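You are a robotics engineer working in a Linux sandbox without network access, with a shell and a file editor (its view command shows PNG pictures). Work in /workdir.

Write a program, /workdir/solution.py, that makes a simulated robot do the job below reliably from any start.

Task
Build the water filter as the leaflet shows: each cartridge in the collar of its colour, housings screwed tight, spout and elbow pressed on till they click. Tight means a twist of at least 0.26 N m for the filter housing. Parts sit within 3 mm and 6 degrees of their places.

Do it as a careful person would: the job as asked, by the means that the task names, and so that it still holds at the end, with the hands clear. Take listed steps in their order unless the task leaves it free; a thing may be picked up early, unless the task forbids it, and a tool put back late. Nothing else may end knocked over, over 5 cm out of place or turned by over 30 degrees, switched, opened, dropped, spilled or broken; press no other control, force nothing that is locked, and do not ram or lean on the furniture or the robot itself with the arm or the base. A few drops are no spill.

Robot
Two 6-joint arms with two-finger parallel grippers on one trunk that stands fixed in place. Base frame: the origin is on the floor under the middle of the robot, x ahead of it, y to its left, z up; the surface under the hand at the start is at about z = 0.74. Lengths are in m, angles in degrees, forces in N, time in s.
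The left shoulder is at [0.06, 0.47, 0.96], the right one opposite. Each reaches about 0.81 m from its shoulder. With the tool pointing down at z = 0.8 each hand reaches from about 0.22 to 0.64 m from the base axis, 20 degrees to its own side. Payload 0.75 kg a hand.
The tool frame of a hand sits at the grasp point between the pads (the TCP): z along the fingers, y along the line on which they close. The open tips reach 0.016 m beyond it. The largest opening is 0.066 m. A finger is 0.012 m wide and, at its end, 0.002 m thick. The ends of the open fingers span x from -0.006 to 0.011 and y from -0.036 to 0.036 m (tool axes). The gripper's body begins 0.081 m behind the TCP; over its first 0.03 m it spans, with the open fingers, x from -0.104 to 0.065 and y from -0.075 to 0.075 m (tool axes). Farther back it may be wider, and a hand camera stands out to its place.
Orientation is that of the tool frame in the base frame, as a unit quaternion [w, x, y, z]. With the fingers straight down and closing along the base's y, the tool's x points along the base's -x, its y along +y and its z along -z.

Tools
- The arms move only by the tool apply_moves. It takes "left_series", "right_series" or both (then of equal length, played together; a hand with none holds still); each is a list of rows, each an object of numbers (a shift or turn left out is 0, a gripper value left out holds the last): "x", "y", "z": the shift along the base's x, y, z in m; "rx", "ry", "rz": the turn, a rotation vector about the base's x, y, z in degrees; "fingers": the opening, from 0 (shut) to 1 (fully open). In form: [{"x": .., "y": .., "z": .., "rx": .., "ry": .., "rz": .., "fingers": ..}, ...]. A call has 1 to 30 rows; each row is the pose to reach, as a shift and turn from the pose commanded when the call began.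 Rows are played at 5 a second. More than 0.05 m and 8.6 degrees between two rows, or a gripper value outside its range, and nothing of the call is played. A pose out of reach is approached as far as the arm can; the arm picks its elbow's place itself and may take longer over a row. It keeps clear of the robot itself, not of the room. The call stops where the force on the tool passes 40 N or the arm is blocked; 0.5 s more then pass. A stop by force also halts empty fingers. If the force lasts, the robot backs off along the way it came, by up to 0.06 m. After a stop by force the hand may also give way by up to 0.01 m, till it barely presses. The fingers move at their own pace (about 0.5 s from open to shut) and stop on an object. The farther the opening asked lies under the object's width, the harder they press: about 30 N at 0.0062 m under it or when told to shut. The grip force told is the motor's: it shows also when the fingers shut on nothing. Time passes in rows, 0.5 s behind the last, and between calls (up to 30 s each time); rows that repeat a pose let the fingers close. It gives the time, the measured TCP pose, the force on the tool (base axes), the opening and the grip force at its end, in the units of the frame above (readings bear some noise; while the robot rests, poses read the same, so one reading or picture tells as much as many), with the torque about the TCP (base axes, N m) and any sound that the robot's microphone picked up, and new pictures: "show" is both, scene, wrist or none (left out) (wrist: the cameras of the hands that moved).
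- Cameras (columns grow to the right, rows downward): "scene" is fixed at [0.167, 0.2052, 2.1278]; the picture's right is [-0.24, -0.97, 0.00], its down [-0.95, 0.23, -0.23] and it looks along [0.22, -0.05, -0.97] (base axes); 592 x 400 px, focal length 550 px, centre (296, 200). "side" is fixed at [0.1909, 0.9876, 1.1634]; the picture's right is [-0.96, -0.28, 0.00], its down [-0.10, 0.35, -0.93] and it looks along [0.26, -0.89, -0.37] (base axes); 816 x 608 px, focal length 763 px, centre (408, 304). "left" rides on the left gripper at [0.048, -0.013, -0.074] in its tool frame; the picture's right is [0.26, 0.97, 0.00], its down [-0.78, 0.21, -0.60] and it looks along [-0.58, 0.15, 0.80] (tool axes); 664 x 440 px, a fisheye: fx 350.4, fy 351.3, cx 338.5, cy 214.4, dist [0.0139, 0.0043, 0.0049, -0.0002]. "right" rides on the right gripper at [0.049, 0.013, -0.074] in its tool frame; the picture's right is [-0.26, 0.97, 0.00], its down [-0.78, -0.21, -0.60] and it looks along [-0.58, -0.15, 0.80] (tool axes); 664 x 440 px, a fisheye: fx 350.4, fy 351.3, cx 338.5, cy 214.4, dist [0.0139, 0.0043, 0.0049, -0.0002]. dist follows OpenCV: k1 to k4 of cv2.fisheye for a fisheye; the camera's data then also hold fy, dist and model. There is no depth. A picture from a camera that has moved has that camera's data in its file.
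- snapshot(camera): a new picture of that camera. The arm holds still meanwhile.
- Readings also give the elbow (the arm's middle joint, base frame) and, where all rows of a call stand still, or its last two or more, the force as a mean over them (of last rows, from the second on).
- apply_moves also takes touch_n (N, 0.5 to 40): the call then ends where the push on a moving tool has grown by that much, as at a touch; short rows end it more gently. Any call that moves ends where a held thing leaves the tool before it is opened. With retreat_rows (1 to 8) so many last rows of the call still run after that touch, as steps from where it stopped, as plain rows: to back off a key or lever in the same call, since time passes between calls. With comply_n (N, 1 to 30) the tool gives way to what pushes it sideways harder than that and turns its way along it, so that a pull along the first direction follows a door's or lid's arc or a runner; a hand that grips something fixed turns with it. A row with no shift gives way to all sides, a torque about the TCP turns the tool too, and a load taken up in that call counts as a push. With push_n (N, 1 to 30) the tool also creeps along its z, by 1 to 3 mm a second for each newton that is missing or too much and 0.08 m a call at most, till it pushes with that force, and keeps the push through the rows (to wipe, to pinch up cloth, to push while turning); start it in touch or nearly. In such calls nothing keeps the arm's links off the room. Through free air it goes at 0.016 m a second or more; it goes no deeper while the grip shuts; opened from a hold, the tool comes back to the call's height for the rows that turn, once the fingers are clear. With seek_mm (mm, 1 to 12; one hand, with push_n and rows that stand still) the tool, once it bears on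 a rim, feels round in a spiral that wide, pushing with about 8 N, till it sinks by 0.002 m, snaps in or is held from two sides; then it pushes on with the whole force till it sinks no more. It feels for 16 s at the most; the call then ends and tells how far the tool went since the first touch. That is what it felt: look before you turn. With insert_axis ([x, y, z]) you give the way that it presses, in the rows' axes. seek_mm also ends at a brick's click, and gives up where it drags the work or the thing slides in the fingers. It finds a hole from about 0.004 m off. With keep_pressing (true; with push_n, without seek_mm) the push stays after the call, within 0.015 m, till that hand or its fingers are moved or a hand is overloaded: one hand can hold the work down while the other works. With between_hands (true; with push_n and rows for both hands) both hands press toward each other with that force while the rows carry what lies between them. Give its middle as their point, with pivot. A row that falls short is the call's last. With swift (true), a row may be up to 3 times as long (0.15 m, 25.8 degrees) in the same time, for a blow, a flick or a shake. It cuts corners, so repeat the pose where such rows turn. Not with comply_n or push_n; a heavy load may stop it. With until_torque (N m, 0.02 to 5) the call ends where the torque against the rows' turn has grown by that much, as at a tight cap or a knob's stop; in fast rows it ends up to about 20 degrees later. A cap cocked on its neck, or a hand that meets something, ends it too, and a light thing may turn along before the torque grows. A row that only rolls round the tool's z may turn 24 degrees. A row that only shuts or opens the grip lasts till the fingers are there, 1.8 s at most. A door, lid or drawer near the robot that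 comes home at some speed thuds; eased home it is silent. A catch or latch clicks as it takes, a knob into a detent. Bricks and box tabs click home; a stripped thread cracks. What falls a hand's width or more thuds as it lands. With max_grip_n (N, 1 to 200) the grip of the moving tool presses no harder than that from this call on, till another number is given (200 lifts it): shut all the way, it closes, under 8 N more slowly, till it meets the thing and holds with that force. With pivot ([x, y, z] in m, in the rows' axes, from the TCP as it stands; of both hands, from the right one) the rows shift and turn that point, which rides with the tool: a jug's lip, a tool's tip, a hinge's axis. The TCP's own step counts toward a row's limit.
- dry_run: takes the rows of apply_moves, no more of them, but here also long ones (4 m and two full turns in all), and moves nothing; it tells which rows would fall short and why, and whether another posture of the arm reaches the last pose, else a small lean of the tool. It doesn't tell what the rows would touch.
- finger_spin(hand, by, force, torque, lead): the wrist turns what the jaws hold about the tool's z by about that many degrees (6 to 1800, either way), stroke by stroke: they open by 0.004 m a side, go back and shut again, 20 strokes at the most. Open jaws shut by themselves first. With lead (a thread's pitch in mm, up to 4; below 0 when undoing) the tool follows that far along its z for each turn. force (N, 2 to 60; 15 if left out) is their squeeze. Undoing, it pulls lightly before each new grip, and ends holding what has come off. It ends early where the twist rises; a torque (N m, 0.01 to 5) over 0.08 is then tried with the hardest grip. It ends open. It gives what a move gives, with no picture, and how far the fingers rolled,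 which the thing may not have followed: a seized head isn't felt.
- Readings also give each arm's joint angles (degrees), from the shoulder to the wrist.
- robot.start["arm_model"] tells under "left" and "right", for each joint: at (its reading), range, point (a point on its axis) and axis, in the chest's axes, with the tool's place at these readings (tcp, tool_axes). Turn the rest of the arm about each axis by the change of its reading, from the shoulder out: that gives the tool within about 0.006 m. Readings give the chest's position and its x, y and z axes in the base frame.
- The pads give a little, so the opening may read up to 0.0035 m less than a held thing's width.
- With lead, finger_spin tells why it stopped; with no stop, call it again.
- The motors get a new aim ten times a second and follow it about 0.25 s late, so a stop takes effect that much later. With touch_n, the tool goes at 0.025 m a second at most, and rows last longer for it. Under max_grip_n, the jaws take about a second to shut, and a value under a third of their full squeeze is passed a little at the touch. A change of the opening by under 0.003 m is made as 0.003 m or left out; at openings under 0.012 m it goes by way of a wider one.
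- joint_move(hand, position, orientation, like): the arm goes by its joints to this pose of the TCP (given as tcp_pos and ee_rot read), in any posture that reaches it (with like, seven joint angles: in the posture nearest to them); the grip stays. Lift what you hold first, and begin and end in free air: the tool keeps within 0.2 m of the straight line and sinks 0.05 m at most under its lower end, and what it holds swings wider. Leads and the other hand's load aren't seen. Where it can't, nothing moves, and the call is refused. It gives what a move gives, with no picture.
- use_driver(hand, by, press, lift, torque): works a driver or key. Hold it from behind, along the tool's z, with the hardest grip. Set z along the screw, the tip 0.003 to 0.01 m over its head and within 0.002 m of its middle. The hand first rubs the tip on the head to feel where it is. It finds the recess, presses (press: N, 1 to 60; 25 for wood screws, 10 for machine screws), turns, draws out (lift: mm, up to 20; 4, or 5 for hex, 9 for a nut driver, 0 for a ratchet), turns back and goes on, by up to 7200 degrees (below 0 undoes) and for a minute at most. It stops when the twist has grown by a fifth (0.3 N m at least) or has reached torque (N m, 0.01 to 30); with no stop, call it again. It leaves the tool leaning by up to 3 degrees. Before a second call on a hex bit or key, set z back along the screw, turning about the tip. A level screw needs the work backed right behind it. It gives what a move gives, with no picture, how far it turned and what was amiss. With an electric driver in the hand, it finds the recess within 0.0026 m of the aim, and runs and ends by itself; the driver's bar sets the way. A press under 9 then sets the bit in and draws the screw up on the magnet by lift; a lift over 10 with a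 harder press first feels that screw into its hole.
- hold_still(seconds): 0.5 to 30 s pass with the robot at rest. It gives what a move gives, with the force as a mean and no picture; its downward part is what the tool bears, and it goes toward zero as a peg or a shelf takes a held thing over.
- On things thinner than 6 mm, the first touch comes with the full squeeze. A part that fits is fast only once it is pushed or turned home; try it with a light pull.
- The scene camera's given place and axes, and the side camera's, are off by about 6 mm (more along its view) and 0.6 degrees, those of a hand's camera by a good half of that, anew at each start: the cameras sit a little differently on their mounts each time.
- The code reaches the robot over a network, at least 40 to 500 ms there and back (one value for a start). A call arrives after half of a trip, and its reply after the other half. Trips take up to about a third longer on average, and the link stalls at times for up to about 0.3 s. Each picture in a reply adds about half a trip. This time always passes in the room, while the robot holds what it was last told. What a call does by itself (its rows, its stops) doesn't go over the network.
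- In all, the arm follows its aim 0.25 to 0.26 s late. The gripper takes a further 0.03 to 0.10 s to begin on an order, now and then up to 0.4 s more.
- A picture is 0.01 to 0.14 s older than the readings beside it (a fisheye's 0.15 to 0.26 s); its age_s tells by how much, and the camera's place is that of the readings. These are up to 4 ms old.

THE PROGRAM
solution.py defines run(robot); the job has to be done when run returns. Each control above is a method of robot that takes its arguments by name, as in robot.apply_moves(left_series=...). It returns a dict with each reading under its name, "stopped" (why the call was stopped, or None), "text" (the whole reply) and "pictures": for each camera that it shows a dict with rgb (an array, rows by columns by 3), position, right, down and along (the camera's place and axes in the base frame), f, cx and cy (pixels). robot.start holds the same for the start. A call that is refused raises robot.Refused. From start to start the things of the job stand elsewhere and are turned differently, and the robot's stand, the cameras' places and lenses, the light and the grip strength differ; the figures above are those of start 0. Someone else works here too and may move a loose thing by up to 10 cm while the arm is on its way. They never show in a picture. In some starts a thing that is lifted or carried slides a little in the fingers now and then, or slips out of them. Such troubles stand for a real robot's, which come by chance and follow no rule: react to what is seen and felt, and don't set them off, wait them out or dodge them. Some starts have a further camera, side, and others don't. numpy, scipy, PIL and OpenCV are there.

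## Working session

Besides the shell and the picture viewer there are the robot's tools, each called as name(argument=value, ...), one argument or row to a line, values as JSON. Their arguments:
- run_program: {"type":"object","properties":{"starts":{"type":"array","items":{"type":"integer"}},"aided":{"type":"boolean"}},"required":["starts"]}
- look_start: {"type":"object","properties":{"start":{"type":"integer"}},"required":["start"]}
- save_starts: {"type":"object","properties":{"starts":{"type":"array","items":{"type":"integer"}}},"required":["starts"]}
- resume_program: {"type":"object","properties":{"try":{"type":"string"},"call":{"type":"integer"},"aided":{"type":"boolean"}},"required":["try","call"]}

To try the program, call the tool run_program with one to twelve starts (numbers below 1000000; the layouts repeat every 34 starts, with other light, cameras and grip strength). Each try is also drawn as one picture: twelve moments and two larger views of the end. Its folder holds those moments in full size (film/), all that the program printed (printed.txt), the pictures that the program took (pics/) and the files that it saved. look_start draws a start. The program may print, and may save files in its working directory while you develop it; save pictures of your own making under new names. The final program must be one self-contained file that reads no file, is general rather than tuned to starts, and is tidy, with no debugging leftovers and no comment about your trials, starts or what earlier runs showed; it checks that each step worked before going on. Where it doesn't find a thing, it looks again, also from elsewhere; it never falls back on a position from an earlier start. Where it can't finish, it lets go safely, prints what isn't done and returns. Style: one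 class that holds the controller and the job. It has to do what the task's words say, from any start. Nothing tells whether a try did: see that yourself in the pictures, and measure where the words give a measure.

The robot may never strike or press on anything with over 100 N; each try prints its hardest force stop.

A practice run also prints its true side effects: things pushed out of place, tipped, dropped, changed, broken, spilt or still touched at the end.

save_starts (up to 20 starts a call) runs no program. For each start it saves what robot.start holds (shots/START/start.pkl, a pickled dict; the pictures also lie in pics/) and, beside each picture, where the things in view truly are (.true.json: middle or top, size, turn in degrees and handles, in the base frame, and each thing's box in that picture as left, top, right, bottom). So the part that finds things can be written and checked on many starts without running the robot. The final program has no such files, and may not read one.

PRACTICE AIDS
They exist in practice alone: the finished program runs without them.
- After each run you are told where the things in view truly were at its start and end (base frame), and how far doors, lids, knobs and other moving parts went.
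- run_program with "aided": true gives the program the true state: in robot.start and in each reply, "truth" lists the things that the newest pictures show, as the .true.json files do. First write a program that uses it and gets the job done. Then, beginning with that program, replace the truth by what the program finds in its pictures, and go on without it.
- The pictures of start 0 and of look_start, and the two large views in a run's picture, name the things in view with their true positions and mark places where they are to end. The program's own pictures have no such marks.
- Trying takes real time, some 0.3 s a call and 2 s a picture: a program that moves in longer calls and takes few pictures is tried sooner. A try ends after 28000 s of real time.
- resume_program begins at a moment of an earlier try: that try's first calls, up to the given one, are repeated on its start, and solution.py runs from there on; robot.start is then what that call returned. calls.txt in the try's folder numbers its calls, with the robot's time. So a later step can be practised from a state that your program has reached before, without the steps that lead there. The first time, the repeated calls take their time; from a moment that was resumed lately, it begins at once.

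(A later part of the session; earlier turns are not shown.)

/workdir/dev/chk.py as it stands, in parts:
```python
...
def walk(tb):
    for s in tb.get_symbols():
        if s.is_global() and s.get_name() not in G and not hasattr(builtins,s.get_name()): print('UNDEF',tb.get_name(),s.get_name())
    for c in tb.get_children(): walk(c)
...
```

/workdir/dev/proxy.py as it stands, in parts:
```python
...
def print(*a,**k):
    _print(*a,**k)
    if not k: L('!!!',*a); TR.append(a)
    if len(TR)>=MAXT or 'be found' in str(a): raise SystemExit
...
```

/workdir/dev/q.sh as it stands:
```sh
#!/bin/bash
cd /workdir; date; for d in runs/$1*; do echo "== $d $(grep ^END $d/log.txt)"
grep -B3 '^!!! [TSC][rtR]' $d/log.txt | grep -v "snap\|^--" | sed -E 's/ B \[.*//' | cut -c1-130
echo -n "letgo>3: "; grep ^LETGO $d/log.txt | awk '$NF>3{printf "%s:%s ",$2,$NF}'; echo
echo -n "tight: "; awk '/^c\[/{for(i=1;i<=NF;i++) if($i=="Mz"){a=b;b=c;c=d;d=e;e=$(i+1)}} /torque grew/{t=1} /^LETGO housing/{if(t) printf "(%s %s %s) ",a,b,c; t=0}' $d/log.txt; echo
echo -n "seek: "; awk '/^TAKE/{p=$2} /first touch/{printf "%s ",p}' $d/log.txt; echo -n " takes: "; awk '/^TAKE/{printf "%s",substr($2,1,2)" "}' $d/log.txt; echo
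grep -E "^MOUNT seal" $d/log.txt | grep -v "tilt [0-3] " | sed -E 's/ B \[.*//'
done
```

View /workdir/runs/052_start67/film.png

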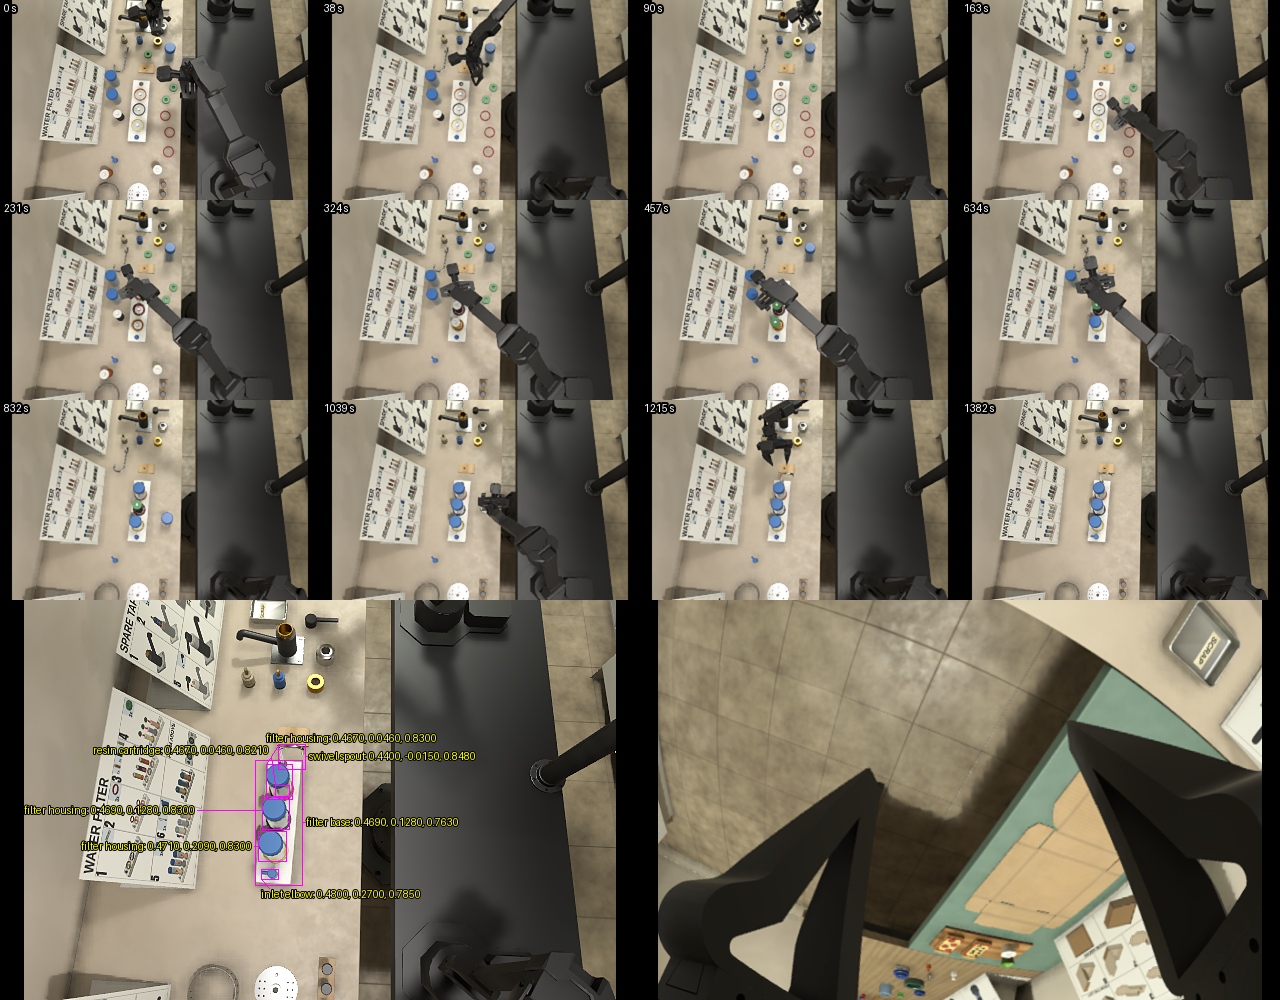

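run_program(
  starts=[102,103,104,105,106,107],
)

```text
start 102: the program ran to its end; ended at 1379 s after 742 calls; force stops 0; side effects: none; picture: runs/053_start102/film.png
truly, at the start (base frame, m): filter base middle [0.503, 0.16, 0.763], turned -90.0 degrees; housing seal middle [0.327, 0.452, 0.743], turned 111.0 degrees; sediment cartridge middle [0.405, 0.302, 0.795], turned -4.0 degrees; centring ring middle [0.375, 0.044, 0.746], turned 58.0 degrees; housing seal middle [0.599, 0.498, 0.743], turned 178.0 degrees; carbon cartridge middle [0.343, 0.302, 0.795], turned -14.0 degrees; centring ring middle [0.483, -0.155, 0.746], turned 77.0 degrees; housing seal middle [0.447, 0.441, 0.743], turned 61.0 degrees; resin cartridge middle [0.657, 0.275, 0.795], turned 30.0 degrees; centring ring middle [0.358, -0.034, 0.746], turned 64.0 degrees; filter housing middle [0.63, 0.182, 0.798], turned -70.0 degrees; filter housing middle [0.62, 0.007, 0.798], turned 48.0 degrees; filter housing middle [0.639, -0.134, 0.798], turned 41.0 degrees; inlet elbow middle [0.563, 0.398, 0.755], turned 92.0 degrees; swivel spout middle [0.363, 0.184, 0.749], turned -128.0 degrees; knurled clamp nut middle [0.443, -0.235, 0.753], turned -90.0 degrees
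truly, at the end (base frame, m): filter base middle [0.504, 0.16, 0.763], turned -90.0 degrees; housing seal middle [0.503, 0.161, 0.769], turned 21.0 degrees; sediment cartridge middle [0.505, 0.242, 0.821], turned -45.0 degrees; centring ring middle [0.504, 0.159, 0.872], turned 73.0 degrees; housing seal middle [0.503, 0.079, 0.769], turned 42.0 degrees; carbon cartridge middle [0.503, 0.16, 0.821], turned 0.0 degrees; centring ring middle [0.504, 0.078, 0.872], turned -80.0 degrees; housing seal middle [0.504, 0.242, 0.769], turned -165.0 degrees; resin cartridge middle [0.504, 0.078, 0.821], turned 29.0 degrees; centring ring middle [0.505, 0.242, 0.872], turned -67.0 degrees; filter housing middle [0.503, 0.078, 0.83], turned -64.0 degrees; filter housing middle [0.504, 0.242, 0.83], turned 68.0 degrees; filter housing middle [0.504, 0.16, 0.83], turned 92.0 degrees; inlet elbow middle [0.512, 0.303, 0.785], turned -91.0 degrees; swivel spout middle [0.478, 0.018, 0.848], turned -92.0 degrees; tall thumb nut middle [0.378, 0.617, 0.775], turned -90.0 degrees
The water filter is built.

start 103: the program ran to its end; ended at 1237 s after 637 calls; force stops 0; side effects: none; picture: runs/053_start103/film.png
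truly, at the start (base frame, m): filter base middle [0.389, 0.071, 0.763], turned -88.0 degrees; housing seal middle [0.279, 0.287, 0.743], turned 21.0 degrees; sediment cartridge middle [0.568, 0.158, 0.795], turned -52.0 degrees; centring ring middle [0.267, 0.178, 0.746], turned -56.0 degrees; housing seal middle [0.388, 0.384, 0.743], turned -83.0 degrees; carbon cartridge middle [0.497, 0.143, 0.795], turned -157.0 degrees; centring ring middle [0.291, -0.015, 0.746], turned 86.0 degrees; housing seal middle [0.259, 0.087, 0.743], turned -61.0 degrees; resin cartridge middle [0.548, 0.239, 0.795], turned 58.0 degrees; centring ring middle [0.454, -0.23, 0.746], turned -8.0 degrees; filter housing middle [0.503, 0.023, 0.798], turned 82.0 degrees; filter housing middle [0.577, -0.257, 0.798], turned -170.0 degrees; filter housing middle [0.557, -0.125, 0.798], turned -130.0 degrees; inlet elbow middle [0.471, 0.282, 0.755], turned -89.0 degrees; swivel spout middle [0.38, -0.203, 0.752], turned 92.0 degrees; spout holder middle [0.395, -0.159, 0.751], turned -88.0 degrees
truly, at the end (base frame, m): filter base middle [0.389, 0.067, 0.763], turned -88.0 degrees; housing seal middle [0.387, 0.148, 0.769], turned 9.0 degrees; sediment cartridge middle [0.387, 0.149, 0.821], turned -111.0 degrees; centring ring middle [0.387, 0.148, 0.872], turned -146.0 degrees; housing seal middle [0.392, -0.014, 0.769], turned 144.0 degrees; carbon cartridge middle [0.388, 0.067, 0.821], turned -111.0 degrees; centring ring middle [0.388, 0.068, 0.872], turned 79.0 degrees; housing seal middle [0.388, 0.067, 0.769], turned -152.0 degrees; resin cartridge middle [0.391, -0.014, 0.821], turned 31.0 degrees; centring ring middle [0.391, -0.014, 0.872], turned -84.0 degrees; filter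 housing middle [0.386, 0.149, 0.83], turned 90.0 degrees; filter housing middle [0.391, -0.015, 0.83], turned -177.0 degrees; filter housing middle [0.389, 0.067, 0.83], turned -77.0 degrees; inlet elbow middle [0.392, 0.211, 0.785], turned -87.0 degrees; swivel spout middle [0.368, -0.077, 0.848], turned -88.0 degrees; swivel lug middle [0.273, 0.651, 0.746], turned -90.0 degrees
Trying again: the fingers didn't close on the seal.
The water filter is built.

start 104: the program ran to its end; ended at 1233 s after 639 calls; force stops 0; side effects: none; picture: runs/053_start104/film.png
truly, at the start (base frame, m): filter base middle [0.459, 0.104, 0.763], turned -88.0 degrees; housing seal middle [0.341, 0.406, 0.743], turned -105.0 degrees; sediment cartridge middle [0.568, 0.318, 0.795], turned 88.0 degrees; centring ring middle [0.343, 0.137, 0.746], turned -102.0 degrees; housing seal middle [0.324, 0.237, 0.743], turned -84.0 degrees; carbon cartridge middle [0.551, 0.399, 0.795], turned -113.0 degrees; centring ring middle [0.329, -0.042, 0.746], turned 153.0 degrees; housing seal middle [0.289, 0.325, 0.743], turned -88.0 degrees; resin cartridge middle [0.436, 0.317, 0.795], turned -106.0 degrees; centring ring middle [0.384, -0.214, 0.746], turned -116.0 degrees; filter housing middle [0.576, 0.214, 0.798], turned -114.0 degrees; filter housing middle [0.619, 0.019, 0.798], turned -121.0 degrees; filter housing middle [0.571, -0.21, 0.798], turned 109.0 degrees; inlet elbow middle [0.355, 0.314, 0.755], turned -53.0 degrees; swivel spout middle [0.381, -0.178, 0.752], turned 77.0 degrees; spout holder middle [0.448, -0.118, 0.751], turned -90.0 degrees
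truly, at the end (base frame, m): filter base middle [0.457, 0.103, 0.763], turned -89.0 degrees; housing seal middle [0.455, 0.185, 0.769], turned 180.0 degrees; sediment cartridge middle [0.455, 0.185, 0.821], turned 60.0 degrees; centring ring middle [0.457, 0.103, 0.872], turned -83.0 degrees; housing seal middle [0.459, 0.021, 0.769], turned -86.0 degrees; carbon cartridge middle [0.457, 0.104, 0.821], turned 144.0 degrees; centring ring middle [0.455, 0.186, 0.872], turned -10.0 degrees; housing seal middle [0.457, 0.103, 0.769], turned -119.0 degrees; resin cartridge middle [0.459, 0.021, 0.821], turned -120.0 degrees; centring ring middle [0.459, 0.021, 0.872], turned -52.0 degrees; filter housing middle [0.457, 0.103, 0.83], turned -136.0 degrees; filter housing middle [0.456, 0.185, 0.83], turned -98.0 degrees; filter housing middle [0.459, 0.021, 0.83], turned -168.0 degrees; inlet elbow middle [0.462, 0.246, 0.785], turned -91.0 degrees; swivel spout middle [0.435, -0.04, 0.848], turned -90.0 degrees; tall thumb nut middle [0.328, 0.567, 0.775], turned -90.0 degrees
The water filter is built.

start 105: the program ran to its end; ended at 1416 s after 692 calls; force stops 0; side effects: none; picture: runs/053_start105/film.png
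truly, at the start (base frame, m): filter base middle [0.446, 0.151, 0.763], turned -96.0 degrees; housing seal middle [0.468, 0.378, 0.743], turned 21.0 degrees; sediment cartridge middle [0.317, 0.366, 0.795], turned 68.0 degrees; centring ring middle [0.45, -0.179, 0.746], turned 133.0 degrees; housing seal middle [0.295, 0.272, 0.743], turned -51.0 degrees; carbon cartridge middle [0.631, 0.068, 0.795], turned -29.0 degrees; centring ring middle [0.306, 0.044, 0.746], turned -9.0 degrees; housing seal middle [0.316, 0.138, 0.743], turned -130.0 degrees; resin cartridge middle [0.603, 0.382, 0.795], turned 150.0 degrees; centring ring middle [0.324, -0.111, 0.746], turned 119.0 degrees; filter housing middle [0.596, 0.151, 0.798], turned 144.0 degrees; filter housing middle [0.559, -0.222, 0.798], turned -93.0 degrees; filter housing middle [0.647, -0.116, 0.798], turned 30.0 degrees; inlet elbow middle [0.631, 0.312, 0.755], turned 1.0 degrees; swivel spout middle [0.517, -0.135, 0.749], turned 85.0 degrees; knurled clamp nut middle [0.393, -0.285, 0.753], turned -90.0 degrees
truly, at the end (base frame, m): filter base middle [0.446, 0.151, 0.763], turned -96.0 degrees; housing seal middle [0.455, 0.233, 0.769], turned 134.0 degrees; sediment cartridge middle [0.456, 0.232, 0.821], turned 137.0 degrees; centring ring middle [0.446, 0.15, 0.872], turned -54.0 degrees; housing seal middle [0.447, 0.151, 0.769], turned -44.0 degrees; carbon cartridge middle [0.446, 0.15, 0.821], turned -96.0 degrees; centring ring middle [0.456, 0.232, 0.872], turned 30.0 degrees; housing seal middle [0.438, 0.07, 0.769], turned -128.0 degrees; resin cartridge middle [0.437, 0.069, 0.821], turned -22.0 degrees; centring ring middle [0.437, 0.069, 0.872], turned 113.0 degrees; filter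 housing middle [0.438, 0.069, 0.83], turned 97.0 degrees; filter housing middle [0.446, 0.151, 0.83], turned -19.0 degrees; filter housing middle [0.455, 0.232, 0.83], turned 76.0 degrees; inlet elbow middle [0.469, 0.293, 0.785], turned -94.0 degrees; swivel spout middle [0.406, 0.011, 0.848], turned -95.0 degrees; tall thumb nut middle [0.328, 0.567, 0.775], turned -90.0 degrees
Trying again: the fingers didn't close on the seal.
The water filter is built.

start 106: the program ran to its end; ended at 1407 s after 669 calls; force stops 0; side effects: none; picture: runs/053_start106/film.png
truly, at the start (base frame, m): filter base middle [0.453, 0.11, 0.763], turned -90.0 degrees; housing seal middle [0.329, 0.301, 0.743], turned 150.0 degrees; sediment cartridge middle [0.586, 0.423, 0.795], turned 60.0 degrees; centring ring middle [0.328, 0.073, 0.746], turned -76.0 degrees; housing seal middle [0.318, 0.188, 0.743], turned 65.0 degrees; carbon cartridge middle [0.573, -0.008, 0.795], turned -98.0 degrees; centring ring middle [0.399, -0.199, 0.746], turned -152.0 degrees; housing seal middle [0.499, 0.352, 0.743], turned -11.0 degrees; resin cartridge middle [0.627, 0.246, 0.795], turned -47.0 degrees; centring ring middle [0.326, -0.008, 0.746], turned 67.0 degrees; filter housing middle [0.591, -0.203, 0.798], turned -177.0 degrees; filter housing middle [0.638, 0.17, 0.798], turned -173.0 degrees; filter housing middle [0.627, -0.082, 0.798], turned -14.0 degrees; inlet elbow middle [0.383, 0.383, 0.755], turned 75.0 degrees; swivel spout middle [0.446, -0.155, 0.752], turned 128.0 degrees; spout holder middle [0.448, -0.118, 0.751], turned -90.0 degrees
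truly, at the end (base frame, m): filter base middle [0.451, 0.108, 0.763], turned -91.0 degrees; housing seal middle [0.452, 0.191, 0.769], turned 163.0 degrees; sediment cartridge middle [0.453, 0.19, 0.821], turned -75.0 degrees; centring ring middle [0.453, 0.19, 0.872], turned -42.0 degrees; housing seal middle [0.451, 0.108, 0.769], turned 64.0 degrees; carbon cartridge middle [0.451, 0.108, 0.821], turned -115.0 degrees; centring ring middle [0.45, 0.026, 0.872], turned -26.0 degrees; housing seal middle [0.448, 0.027, 0.769], turned -71.0 degrees; resin cartridge middle [0.45, 0.027, 0.821], turned -140.0 degrees; centring ring middle [0.451, 0.108, 0.872], turned 164.0 degrees; filter housing middle [0.452, 0.19, 0.83], turned -24.0 degrees; filter housing middle [0.451, 0.108, 0.83], turned 132.0 degrees; filter housing middle [0.449, 0.026, 0.83], turned 32.0 degrees; inlet elbow middle [0.461, 0.251, 0.785], turned -91.0 degrees; swivel spout middle [0.423, -0.034, 0.848], turned -92.0 degrees; tall thumb nut middle [0.328, 0.525, 0.775], turned -90.0 degrees
The water filter is built.

start 107: the program ran to its end; ended at 1075 s after 517 calls; force stops 0; side effects: none; picture: runs/053_start107/film.png
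truly, at the start (base frame, m): filter base middle [0.448, 0.178, 0.763], turned -89.0 degrees; housing seal middle [0.445, 0.42, 0.743], turned 46.0 degrees; sediment cartridge middle [0.626, 0.319, 0.795], turned 157.0 degrees; centring ring middle [0.324, -0.173, 0.746], turned 160.0 degrees; housing seal middle [0.295, 0.291, 0.743], turned 176.0 degrees; carbon cartridge middle [0.61, 0.413, 0.795], turned -30.0 degrees; centring ring middle [0.338, 0.074, 0.746], turned -108.0 degrees; housing seal middle [0.334, 0.208, 0.743], turned 118.0 degrees; resin cartridge middle [0.539, 0.407, 0.795], turned -74.0 degrees; centring ring middle [0.342, -0.068, 0.746], turned 53.0 degrees; filter housing middle [0.585, 0.226, 0.798], turned -125.0 degrees; filter housing middle [0.592, 0.083, 0.798], turned -81.0 degrees; filter housing middle [0.556, -0.039, 0.798], turned -27.0 degrees; inlet elbow middle [0.343, 0.399, 0.755], turned -10.0 degrees; swivel spout middle [0.374, -0.062, 0.749], turned 45.0 degrees; knurled clamp nut middle [0.393, -0.235, 0.753], turned -90.0 degrees
truly, at the end (base frame, m): filter base middle [0.447, 0.178, 0.763], turned -89.0 degrees; housing seal middle [0.446, 0.178, 0.769], turned 64.0 degrees; sediment cartridge middle [0.445, 0.26, 0.821], turned 174.0 degrees; centring ring middle [0.448, 0.096, 0.872], turned -179.0 degrees; housing seal middle [0.448, 0.097, 0.769], turned 145.0 degrees; carbon cartridge middle [0.447, 0.178, 0.821], turned -120.0 degrees; centring ring middle [0.447, 0.178, 0.872], turned -33.0 degrees; housing seal middle [0.446, 0.26, 0.769], turned 140.0 degrees; resin cartridge middle [0.448, 0.096, 0.821], turned -63.0 degrees; centring ring middle [0.445, 0.261, 0.872], turned 27.0 degrees;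 filter housing middle [0.447, 0.178, 0.83], turned -88.0 degrees; filter housing middle [0.449, 0.096, 0.83], turned -149.0 degrees; filter housing middle [0.445, 0.26, 0.83], turned -18.0 degrees; inlet elbow middle [0.451, 0.322, 0.785], turned -88.0 degrees; swivel spout middle [0.425, 0.035, 0.848], turned -89.0 degrees; tall thumb nut middle [0.328, 0.617, 0.775], turned -90.0 degrees
The water filter is built.
```

```bash
cd /workdir && dev/q.sh 053 | grep -v "^MOUNT"; for d in runs/052_start97 runs/053_start103 runs/053_start105; do echo == $d; grep -B22 "didn't close" $d/log.txt | cut -c1-150; grep -A14 "didn't close" $d/log.txt | grep -E "^(FOUND|S |F )" | cut -c1-150; done
```

```text
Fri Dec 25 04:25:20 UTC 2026
== runs/053_start102 END real 2296
letgo>3: 
tight: (0.18 -0.65 0.78) (0.5 0.65 0.71) (-0.8 0.4 0.76) 
seek: centring spout elbow  takes: se se se ye bl or ce ce ce ce ho ho ho ho ho ho ho ho sp sp sp sp sp el 
== runs/053_start103 END real 2082
c[63] l 1 200 t200 1.2s [276.6 71.7 757.3] F [-1. 2. 2.] Mz 0.01 w24.0/0
c[64] l 5 t202 1.6s [285.8 73.7 807.8] F [-0. 0. -5.] Mz -0.05 w24.0/0
LETGO seal 2
!!! Trying again: the fingers didn't close on the seal.
letgo>3: centring:5 
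tight: (0.2 -0.14 0.73) (-0.61 0.47 0.87) (-0.55 0.54 0.92) 
seek: spout elbow  takes: se se se se bl or ye ce ce ce ho ho ho ho ho ho sp sp sp sp el 
== runs/053_start104 END real 1992
letgo>3: 
tight: (0.11 -0.33 0.81) (0.17 -0.71 0.86) (0.11 -0.08 0.79) 
seek: spout elbow  takes: se se se or bl ye ce ce ce ho ho ho ho ho ho sp sp sp sp el el 
== runs/053_start105 END real 2287
c[74] l 1 200 t208 2.5s [282.8 259.4 764. ] F [1. -2. -0.] Mz -0.03 w24.0/0
c[75] l 5 t210 1.8s [294.1 242.6 809.3] F [-0. 1. -5.] Mz 0.06 w24.0/0
LETGO seal 2
!!! Trying again: the fingers didn't close on the seal.
letgo>3: 
tight: (0.16 -0.24 0.93) (-0.81 0.46 0.81) (0.06 -0.23 0.76) 
seek: spout elbow  takes: se se se se or ye bl ce ce ce ce ho ho ho ho ho ho ho ho sp sp sp sp sp sp el el 
== runs/053_start106 END real 2324
letgo>3: 
tight: (0.18 -0.94 0.83) (-0.87 0.6 1.05) (0.22 -0.42 0.76) 
seek: orange spout elbow  takes: se se se ye bl or ce ce ce ho ho ho ho ho ho ho sp sp sp sp sp el 
== runs/053_start107 END real 1899
letgo>3: 
tight: (-0.89 0.46 1.11) (-0.81 0.56 0.95) (0.13 -0.45 0.84) 
seek: black spout elbow  takes: se se se bl or ye ce ce ce ho ho ho ho ho ho sp sp sp sp el el 
== runs/052_start97
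S 50 spout 0.67 [435. -253.] 0.19 [357. -156.] 0.8s
F 50 spout 0.83 [0.6 -0. -1.6 0.4 -0.1 2.6]
c[51] r 13 t151 3.5s [328.9 -166.9 943.7] F [-6. -6. -1.] Mz 0.04 w66.0/0
c[52] snap right 1.8s
c[53] r 25 t156 4.9s [366.8 -258.3 934.8] F [6. 6. 1.] Mz -0.08 w66.0/0
c[54] snap right 2.1s
F 54 spout 0.71 [-0.6 -0.6 0.3 1.4 0.5 1.3]
FOUND spout [439.8 -251.9 748.9] [-0.7 0.7 -0. ] 
STATE 54 real 209
TAKE seal right slot 0.082 tilt 24 z9 [65. 68. -42. 15. 43. -34.]
c[55] r 15 t163 5.2s [286.3 98.7 806.6] F [1. 4. 3.] Mz 0.02 w24.2/0
c[56] snap right 1.8s
S 56 seal 1.00 [315. 111.] 0.1s
F 56 seal 1.00 [0.1 1.5 -0.5 0. -0. -0. ]
c[57] r 5 t165 1.9s [290.5 114.8 763. ] F [-6. -15. 4.] Mz 0.0 w24.2/0
c[58] r 1 t166 1.3s [289.6 115.7 762.6] F [-6. -16. 4.] Mz 0.0 w24.2/0
c[59] r 1 t166 0.8s [288.7 117.2 762.7] F [-5. -13. 3.] Mz 0.04 w24.2/0
go 3 [0.6 -0.1 0.3 -0. -0.3 -0.2]
c[60] r 1 200 t167 0.9s [287.9 117.4 762.6] F [-6. -14. 3.] Mz -0.05 w0.0/24
c[61] r 1 200 t168 0.8s [287.8 117.8 762.7] F [-4. -8. 2.] Mz -0.02 w24.0/0
c[62] r 5 t170 1.4s [283.9 99.6 808.3] F [7. 14. -4.] Mz 0.01 w24.0/0
LETGO seal 2
!!! Trying again: the fingers didn't close on the seal.
F 67 ? 0.93 [-0.1 0.1 0.3 -0. -0. 0. ]
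S 67 seal 1.00 [335. 159.] 0.29 [303. 193.] 0.1s
F 67 seal 1.00 [0.4 -0.2 -0.1 0. 0. 0. ]
FOUND seal [335.3 158.5 739.9] [0. -0. 1.] 
== runs/053_start103
c[51] r 13 t171 3.9s [310.6 -195.3 939.3] F [-4. -6. -1.] Mz 0.13 w66.0/0
c[52] snap right 2.4s
c[53] r 25 t177 5.7s [348.4 -286.2 931.4] F [6. 5. 0.] Mz -0.15 w66.0/0
c[54] snap right 2.8s
F 54 spout 0.71 [-5.5 -4.2 2.7 6.2 -0.1 0.6]
FOUND spout [306.3 -241.5 751. ] [0.7 0.7 0. ] 
STATE 54 real 247
TAKE seal left slot 0.0 tilt -12 z8 [-57. 51. -9. -16. 50. -76.]
c[55] r 25 t185 7.8s [252.7 -698.3 1079.9] F [1. -0. -5.] Mz 0.13 w66.0/0
c[56] l 30 t192 6.1s [307.8 93.8 906.8] F [-7. 9. 0.] Mz -0.11 w24.1/0
c[57] l 5 t194 2.6s [285.5 76.7 801.6] F [1. -1. 4.] Mz 0.05 w24.1/0
c[58] snap left 2.1s
S 58 seal 1.00 [260. 84.] 0.0s
F 58 seal 0.99 [0.2 0.2 0.1 0.1 0. -0. ]
c[59] l 5 t196 2.1s [278. 69.7 757.7] F [1. 0. 6.] Mz 0.06 w23.8/0
c[60] l 1 t197 1.3s [278. 69.7 757.6] F [-0. 1. 9.] Mz 0.04 w24.0/0
c[61] l 3 t198 2.3s [277.4 71.2 758.2] F [-1. 2. 3.] Mz -0.09 w24.1/0
go 3 [0.8 0.7 3.4 0.2 0.1 -0. ]
c[62] l 1 200 t199 1.4s [276.3 71.7 757.4] F [-3. 4. 2.] Mz 0.06 w0.0/25
c[63] l 1 200 t200 1.2s [276.6 71.7 757.3] F [-1. 2. 2.] Mz 0.01 w24.0/0
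c[64] l 5 t202 1.6s [285.8 73.7 807.8] F [-0. 0. -5.] Mz -0.05 w24.0/0
LETGO seal 2
!!! Trying again: the fingers didn't close on the seal.
F 66 ? 0.96 [-0.4 0.4 -0.1 -0. -0. 0.1]
S 66 seal 1.00 [254. 25.] 0.42 [242. 53.] 0.1s
F 66 seal 1.00 [-1.1 0.4 -0.5 0. 0. 0. ]
FOUND seal [253. 25.3 739.5] [0. -0. 1.] 
S 68 seal 1.00 [253. 25.] 0.0s
F 68 seal 0.98 [-0.3 0.2 -0.4 -0. 0. -0. ]
== runs/053_start105
c[65] l 5 t195 1.6s [445.1 93.5 845.5] F [7. -8. -4.] Mz 0.08 w24.6/0
LETGO seal 2
c[66] snap left 2.3s
F 66 ? 0.88 [0. -0.1 -0.5 -0. -0. 0. ]
F 66 seal 0.78 [0.1 0.5 -0.4 -0.4 0.6 0. ]
F 66 seal 0.73 [-2.4 1.4 -0.6 -0.7 4.4 -0. ]
MOUNT seal True [-0.5 0. -0.4 -0.8 -0.1 59.5] 
STATE 66 real 264
TAKE seal left slot -0.082 tilt -24 z9 [-48. 44. 10. 5. 60. 8.]
c[67] l 12 t200 4.1s [287.3 238.1 804.8] F [2. -1. 3.] Mz -0.03 w24.6/0
c[68] snap left 2.3s
S 68 seal 1.00 [300. 268.] 0.0s
F 68 seal 1.00 [-0.9 0.6 -0.3 0.1 -0.1 -0. ]
c[69] l 5 t202 2.8s [281.6 249.7 761.1] F [-1. -1. 11.] Mz -0.09 w24.3/0
c[70] l 3 t203 2.5s [281. 251.4 761.7] F [4. -7. 6.] Mz 0.03 w24.3/0
c[71] l 1 t204 1.4s [281.1 251.8 761.6] F [5. -10. 6.] Mz -0.03 w24.0/0
c[72] l 1 t205 1.6s [279.9 253.9 762.6] F [3. -8. 8.] Mz 0.03 w24.3/0
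go 4 [-0.5 -1.1 5.3 0. 0. -0.1]
c[73] l 1 200 t206 1.8s [282.9 259.3 763.6] F [2. -2. 11.] Mz -0.06 w0.0/20
c[74] l 1 200 t208 2.5s [282.8 259.4 764. ] F [1. -2. -0.] Mz -0.03 w24.0/0
c[75] l 5 t210 1.8s [294.1 242.6 809.3] F [-0. 1. -5.] Mz 0.06 w24.0/0
LETGO seal 2
!!! Trying again: the fingers didn't close on the seal.
F 77 ? 0.88 [0.8 -0.5 0.8 -0. 0. -0.1]
S 77 seal 1.00 [305. 241.] 0.27 [281. 261.] 0.0s
F 77 seal 1.00 [-0.2 0.5 -0.2 0. 0. -0. ]
FOUND seal [304.6 241.2 739.8] [0. -0. 1.] 
S 79 seal 1.00 [305. 241.] 0.0s
F 79 seal 1.00 [-0.5 0.5 -0.8 0. -0. -0. ]
```

```bash
cd /workdir && for d in runs/052_start97 runs/053_start103 runs/053_start105; do echo == $d; grep -A45 "didn't close" $d/log.txt | sed -n '/^TAKE/,/^TOOK/p' | cut -c1-150; done; echo; for d in runs/04[4-9]* runs/05*; do echo -n "$d: "; awk '/^TAKE seal/{t=1} t&&/^go/{z=$5; n=$2} t&&/^TOOK|^LETGO/{printf "[%s n%s %s] ", z, n, $1=="TOOK"?$2:"FAIL"; t=0}' $d/log.txt; echo; done
```

```text
== runs/052_start97
TAKE seal left slot -0.082 tilt 12 z8 [-51. 35. 24. 22. 25. -71.]
c[68] l 13 t190 3.7s [298.1 226.4 808.9] F [0. -2. 3.] Mz -0.05 w24.2/0
c[69] snap left 1.8s
S 69 seal 1.00 [306. 239.] 0.0s
F 69 seal 0.78 [1.3 0.7 -0.9 -0. -0.1 -0. ]
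c[70] l 5 t192 1.5s [305.3 224. 757.5] F [-7. 5. 8.] Mz -0.09 w24.0/0
c[71] l 1 t193 0.8s [307.7 223.1 757.5] F [-7. 5. 3.] Mz -0.07 w24.2/0
c[72] l 1 t193 1.0s [311.9 225.2 757.5] F [-6. 3. 4.] Mz 0.07 w24.2/0
c[73] l 1 t194 0.8s [311.9 225.1 757.5] F [-4. 2. 3.] Mz 0.05 w24.5/0
c[74] l 3 t195 1.2s [310.1 226.2 757.9] F [-2. 3. 3.] Mz -0.04 w24.2/0
go 5 [1.2 1.3 0. 0.3 -0.1 0. ]
c[75] l 1 200 t196 1.1s [309.4 225.5 757.6] F [-3. 4. 2.] Mz 0.01 w5.5/33
TOOK w5.5 
TAKE seal left slot 0.0 tilt 12 z8 [-42. 43. 6. -16. 33. 61.]
== runs/053_start103
TAKE seal left slot 0.0 tilt -12 z8 [-62. 61. -29. -4. 70. -15.]
c[67] l 16 t211 5.2s [281.6 37.5 805.4] F [2. -2. 4.] Mz 0.1 w24.1/0
c[68] snap left 2.6s
S 68 seal 1.00 [253. 25.] 0.0s
F 68 seal 0.98 [-0.3 0.2 -0.4 -0. 0. -0. ]
c[69] l 5 t213 1.9s [276.4 44.1 758. ] F [2. -2. 3.] Mz 0.07 w24.1/0
c[70] l 1 t214 0.8s [275.9 44.6 756.3] F [-1. 2. 5.] Mz 0.19 w24.1/0
go 2 [0.6 -0. 0.6 -0. 0.1 0.4]
c[71] l 1 200 t215 1.4s [275.2 44.5 756.1] F [-1. 2. 7.] Mz 0.17 w5.3/33
TOOK w5.3 
TAKE seal left slot -0.082 tilt -24 z9 [-48. 42. 15. 20. 53. 27.]
c[86] l 16 t238 4.3s [307.2 257.9 807.2] F [0. -1. 3.] Mz 0.01 w24.1/0
c[87] snap left 2.5s
== runs/053_start105
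TAKE seal left slot 0.0 tilt -12 z8 [-47. 41. 12. -1. 49. -2.]
c[78] l 16 t219 4.7s [296.1 218.3 803.7] F [1. -1. 3.] Mz 0.02 w24.0/0
c[79] snap left 2.0s
S 79 seal 1.00 [305. 241.] 0.0s
F 79 seal 1.00 [-0.5 0.5 -0.8 0. -0. -0. ]
c[80] l 5 t222 1.7s [290.8 223.8 758.1] F [2. -0. 2.] Mz 0.13 w24.0/0
c[81] l 1 t223 1.0s [289.5 225.2 756.5] F [4. -3. 4.] Mz 0.15 w24.0/0
go 2 [0.9 -0. -0.2 0. -0.1 0.1]
c[82] l 1 200 t224 1.6s [287.4 225.6 756.9] F [-0. 0. 2.] Mz 0.11 w5.4/28
TOOK w5.4 
TAKE seal left slot -0.082 tilt 0 z7 [-15. 48. -4. -0. 46. 120.]
c[93] l 24 t245 5.5s [482.8 358.6 807.2] F [1. 0. 4.] Mz 0.06 w24.3/0
c[94] snap left 3.1s
S 94 seal 1.00 [474. 372.] 0.0s
F 94 seal 0.85 [-0.5 1.4 -0.7 -0. 0. 0. ]
c[95] l 5 t247 1.8s [485.5 354.5 755.9] F [3. -2. 3.] Mz 0.1 w24.3/0
c[96] l 1 t248 0.9s [485. 355.8 755.5] F [0. -1. 4.] Mz -0.06 w24.6/1

runs/044_start16: 
runs/045_start13: 
runs/046_start16: [0.9 n6 w5.3] [0.1 n2 w5.5] [0.2 n2 w5.6] 
runs/046_start17: [-0. n8 w5.6] [0.3 n1 w5.1] [0.1 n2 w5.5] 
runs/046_start18: [0.6 n2 w5.1] [0.6 n2 w5.5] [0.4 n2 w5.5] 
runs/047_start20: [0.4 n2 w5.6] [0.5 n2 w5.4] [0.2 n2 w5.1] 
runs/047_start21: 
runs/047_start22: [-0.1 n5 w5.4] [0.2 n2 w5.4] [1.4 n12 w5.4] 
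runs/047_start23: [0.6 n2 w5.4] [0.3 n1 w5.4] [0.3 n5 w5.1] 
runs/048_start19: [4.7 n3 FAIL] [0.9 n2 w5.5] [0.6 n5 w5.2] [0.5 n2 w5.5] 
runs/048_start21: [0.4 n2 w5.3] [0.3 n2 w5.3] [0.2 n2 w5.6] 
runs/048_start24: [0.2 n5 w5.0] [0.1 n4 w5.4] [0.2 n2 w5.3] 
runs/048_start9: [0.4 n1 w5.3] [0.4 n3 w5.3] [0. n2 w5.3] 
runs/049_start25: [0.4 n5 w5.5] [-0. n3 w5.3] [0.7 n6 w5.3] 
runs/049_start26: [0.6 n4 w5.2] [1.6 n6 w4.9] [0.4 n2 w5.5] 
runs/049_start27: [-0.1 n5 w5.4] [0.1 n2 w5.1] [0.3 n5 w5.1] 
runs/049_start28: [-0.3 n4 w5.5] [0.8 n2 w5.2] [0.2 n2 w5.3] 
runs/050_start26: 
runs/051_start29: [0.6 n1 w5.4] [0.1 n3 w5.4] [0. n2 w5.0] 
runs/051_start30: [1.6 n6 w5.3] [0.7 n1 w5.7] [0.6 n2 w4.6] 
runs/051_start31: [0.3 n2 w5.2] [0.3 n2 w5.6] [0.1 n2 w5.2] 
runs/051_start32: [0.2 n2 w5.5] [0.3 n4 w5.3] [0.6 n2 w5.5] 
runs/052_start67: [0.4 n1 w5.6] [0.1 n3 w5.2] [0.7 n1 w5.6] 
runs/052_start93: [0.3 n2 w5.3] [-0. n8 w5.4] [0.3 n6 w5.3] 
runs/052_start97: [0.3 n3 FAIL] [0. n5 w5.5] [0.7 n1 w5.0] [0.6 n2 w5.0] 
runs/052_start98: [1. n1 w5.0] [0.5 n2 w5.3] [0.2 n1 w5.4] 
runs/053_start102: [0.5 n5 w5.5] [-0. n2 w5.5] [0.2 n11 w5.5] 
runs/053_start103: [3.4 n3 FAIL] [0.6 n2 w5.3] [2.3 n4 w5.0] [0.8 n2 w5.4] 
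runs/053_start104: [0.2 n2 w5.2] [0.6 n2 w5.0] [0.5 n2 w5.5] 
runs/053_start105: [-0. n2 w5.7] [5.3 n4 FAIL] [-0.2 n2 w5.4] [-0.5 n2 w5.4] 
runs/053_start106: [0.4 n2 w5.3] [0.6 n2 w5.3] [1.4 n8 w5.3] 
runs/053_start107: [1.2 n2 w5.4] [0.4 n3 w5.3] [0.2 n2 w5.3] 
```

```bash
cd /workdir && cat > solution.py <<'EOF'
def run(robot):
    r = robot.snapshot(camera="left")
    print([(t["centre"]) for t in r["truth"] if t["name"] == "housing seal"], r.get("left_tcp_pos"))
EOF
sed -n '58,64p' runs/053_start103/calls.txt | cut -c1-150
```

```text
58 193.9 s snapshot
59 195.8 s apply_moves
60 196.6 s apply_moves
61 197.9 s apply_moves
62 199.0 s apply_moves
63 200.1 s apply_moves
64 201.7 s apply_moves
```

resume_program(
  try="053_start103",
  call=61,
  aided=true,
)

```text
start 103: the program ran to its end; ended at 198 s after 1 calls; force stops 0; side effects: wf seal2 is still touched; picture: runs/054_start103/film.png
truly, at the start (base frame, m): filter base middle [0.389, 0.071, 0.763], turned -88.0 degrees; housing seal middle [0.279, 0.287, 0.743], turned 21.0 degrees; sediment cartridge middle [0.568, 0.158, 0.795], turned -52.0 degrees; centring ring middle [0.267, 0.178, 0.746], turned -56.0 degrees; housing seal middle [0.388, 0.384, 0.743], turned -83.0 degrees; carbon cartridge middle [0.497, 0.143, 0.795], turned -157.0 degrees; centring ring middle [0.291, -0.015, 0.746], turned 86.0 degrees; housing seal middle [0.259, 0.087, 0.743], turned -61.0 degrees; resin cartridge middle [0.548, 0.239, 0.795], turned 58.0 degrees; centring ring middle [0.454, -0.23, 0.746], turned -8.0 degrees; filter housing middle [0.503, 0.023, 0.798], turned 82.0 degrees; filter housing middle [0.577, -0.257, 0.798], turned -170.0 degrees; filter housing middle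 [0.557, -0.125, 0.798], turned -130.0 degrees; inlet elbow middle [0.471, 0.282, 0.755], turned -89.0 degrees; swivel spout middle [0.38, -0.203, 0.752], turned 92.0 degrees; spout holder middle [0.395, -0.159, 0.751], turned -88.0 degrees
truly, at the end (base frame, m): filter base middle [0.389, 0.071, 0.763], turned -88.0 degrees; housing seal middle [0.279, 0.287, 0.743], turned 21.0 degrees; sediment cartridge middle [0.568, 0.158, 0.795], turned -52.0 degrees; centring ring middle [0.267, 0.178, 0.746], turned -56.0 degrees; housing seal middle [0.388, 0.384, 0.743], turned -83.0 degrees; carbon cartridge middle [0.497, 0.143, 0.795], turned -157.0 degrees; centring ring middle [0.291, -0.015, 0.746], turned 86.0 degrees; housing seal middle [0.253, 0.031, 0.743], turned -62.0 degrees; resin cartridge middle [0.548, 0.239, 0.795], turned 58.0 degrees; centring ring middle [0.454, -0.23, 0.746], turned -8.0 degrees; filter housing middle [0.503, 0.023, 0.798], turned 82.0 degrees; filter housing middle [0.577, -0.257, 0.798], turned -170.0 degrees; filter housing middle [0.557, -0.125, 0.798], turned -130.0 degrees; inlet elbow middle [0.471, 0.282, 0.755], turned -89.0 degrees; swivel spout middle [0.38, -0.203, 0.752], turned 92.0 degrees; spout holder middle [0.395, -0.159, 0.751], turned -88.0 degrees
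[[0.279, 0.287, 0.743], [0.388, 0.384, 0.743], [0.253, 0.031, 0.743]] None
```

resume_program(
  try="053_start105",
  call=72,
  aided=true,
)

```text
start 105: the program ran to its end; ended at 206 s after 1 calls; force stops 0; side effects: wf seal1 is still touched; wf seal1 does not stay where it was left; picture: runs/055_start105/film.png
truly, at the start (base frame, m): filter base middle [0.446, 0.151, 0.763], turned -96.0 degrees; housing seal middle [0.468, 0.378, 0.743], turned 21.0 degrees; sediment cartridge middle [0.317, 0.366, 0.795], turned 68.0 degrees; centring ring middle [0.45, -0.179, 0.746], turned 133.0 degrees; housing seal middle [0.295, 0.272, 0.743], turned -51.0 degrees; carbon cartridge middle [0.631, 0.068, 0.795], turned -29.0 degrees; centring ring middle [0.306, 0.044, 0.746], turned -9.0 degrees; housing seal middle [0.316, 0.138, 0.743], turned -130.0 degrees; resin cartridge middle [0.603, 0.382, 0.795], turned 150.0 degrees; centring ring middle [0.324, -0.111, 0.746], turned 119.0 degrees; filter housing middle [0.596, 0.151, 0.798], turned 144.0 degrees; filter housing middle [0.559, -0.222, 0.798], turned -93.0 degrees; filter housing middle [0.647, -0.116, 0.798], turned 30.0 degrees; inlet elbow middle [0.631, 0.312, 0.755], turned 1.0 degrees; swivel spout middle [0.517, -0.135, 0.749], turned 85.0 degrees; knurled clamp nut middle [0.393, -0.285, 0.753], turned -90.0 degrees
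truly, at the end (base frame, m): filter base middle [0.446, 0.151, 0.763], turned -96.0 degrees; housing seal middle [0.468, 0.378, 0.743], turned 21.0 degrees; sediment cartridge middle [0.317, 0.366, 0.795], turned 68.0 degrees; centring ring middle [0.45, -0.179, 0.746], turned 133.0 degrees; housing seal middle [0.297, 0.246, 0.754], turned -50.0 degrees; carbon cartridge middle [0.631, 0.068, 0.795], turned -29.0 degrees; centring ring middle [0.306, 0.044, 0.746], turned -9.0 degrees; housing seal middle [0.438, 0.07, 0.769], turned -128.0 degrees; resin cartridge middle [0.603, 0.382, 0.795], turned 150.0 degrees; centring ring middle [0.324, -0.111, 0.746], turned 119.0 degrees; filter housing middle [0.596, 0.151, 0.798], turned 144.0 degrees; filter housing middle [0.559, -0.222, 0.798], turned -93.0 degrees; filter housing middle [0.647, -0.116, 0.798], turned 30.0 degrees; inlet elbow middle [0.631, 0.312, 0.755], turned 1.0 degrees; swivel spout middle [0.517, -0.135, 0.749], turned 85.0 degrees; tall thumb nut middle [0.328, 0.483, 0.775], turned -90.0 degrees
[[0.468, 0.378, 0.743], [0.297, 0.246, 0.753], [0.438, 0.07, 0.769]] None
```

resume_program(
  try="052_start97",
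  call=59,
  aided=true,
)

```text
start 97: the program ran to its end; ended at 166 s after 1 calls; force stops 0; side effects: none; picture: runs/056_start97/film.png
truly, at the start (base frame, m): filter base middle [0.437, 0.142, 0.763], turned -87.0 degrees; housing seal middle [0.314, 0.338, 0.743], turned 137.0 degrees; sediment cartridge middle [0.424, 0.389, 0.795], turned -167.0 degrees; centring ring middle [0.3, 0.02, 0.746], turned 167.0 degrees; housing seal middle [0.302, 0.245, 0.743], turned 164.0 degrees; carbon cartridge middle [0.543, 0.185, 0.795], turned -67.0 degrees; centring ring middle [0.34, -0.078, 0.746], turned -88.0 degrees; housing seal middle [0.312, 0.118, 0.743], turned -170.0 degrees; resin cartridge middle [0.712, 0.352, 0.795], turned -85.0 degrees; centring ring middle [0.312, -0.17, 0.746], turned -47.0 degrees; filter housing middle [0.567, 0.108, 0.798], turned -109.0 degrees; filter housing middle [0.588, -0.014, 0.798], turned 171.0 degrees; filter housing middle [0.567, -0.216, 0.798], turned 172.0 degrees; inlet elbow middle [0.578, 0.309, 0.755], turned -49.0 degrees; swivel spout middle [0.402, -0.173, 0.749], turned -46.0 degrees; spout holder middle [0.448, -0.168, 0.751], turned -90.0 degrees
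truly, at the end (base frame, m): filter base middle [0.437, 0.142, 0.763], turned -87.0 degrees; housing seal middle [0.314, 0.338, 0.743], turned 137.0 degrees; sediment cartridge middle [0.424, 0.389, 0.795], turned -167.0 degrees; centring ring middle [0.3, 0.02, 0.746], turned 167.0 degrees; housing seal middle [0.302, 0.245, 0.743], turned 164.0 degrees; carbon cartridge middle [0.543, 0.185, 0.795], turned -67.0 degrees; centring ring middle [0.34, -0.078, 0.746], turned -88.0 degrees; housing seal middle [0.33, 0.164, 0.743], turned -172.0 degrees; resin cartridge middle [0.712, 0.352, 0.795], turned -85.0 degrees; centring ring middle [0.312, -0.17, 0.746], turned -47.0 degrees; filter housing middle [0.567, 0.108, 0.798], turned -109.0 degrees; filter housing middle [0.588, -0.014, 0.798], turned 171.0 degrees; filter housing middle [0.567, -0.216, 0.798], turned 172.0 degrees; inlet elbow middle [0.578, 0.309, 0.755], turned -49.0 degrees; swivel spout middle [0.402, -0.173, 0.749], turned -46.0 degrees; tall thumb nut middle [0.328, 0.433, 0.775], turned -90.0 degrees
[[0.314, 0.338, 0.743], [0.302, 0.245, 0.743], [0.33, 0.164, 0.743]] None
```

```bash
cd /workdir && cat src/*.py > solution.py && python3 -m py_compile solution.py && grep -c "^class " solution.py; grep -n "open(\|pickle\|truth\|print(" solution.py; python3 - <<'EOF'
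import ast,re
s=open('/workdir/solution.py').read(); t=ast.parse(s)
names=set()
for n in ast.walk(t):
    if isinstance(n,ast.FunctionDef): names.add(n.name)
for n in t.body:
    if isinstance(n,ast.Assign):
        for x in ast.walk(n.targets[0]):
            if isinstance(x,ast.Name): names.add(x.id)
    if isinstance(n,(ast.Import,ast.ImportFrom)): names|={a.asname or a.name for a in n.names}
print('unused:',[n for n in names if len(re.findall(r'\b%s\b'%n,s))<2])
EOF
cp solution.py old/final_a.py; md5sum solution.py
```

```text
1
1680:                print(f"Trying again: {trouble}.")
1689:                print(f"Stopped: {trouble}.")
1691:        print("Not mounted: " + ", ".join(missing) if missing else "The water filter is built.")
unused: ['__init__']
1b6120727195421f5f9bc70eb43237f6  solution.py
```

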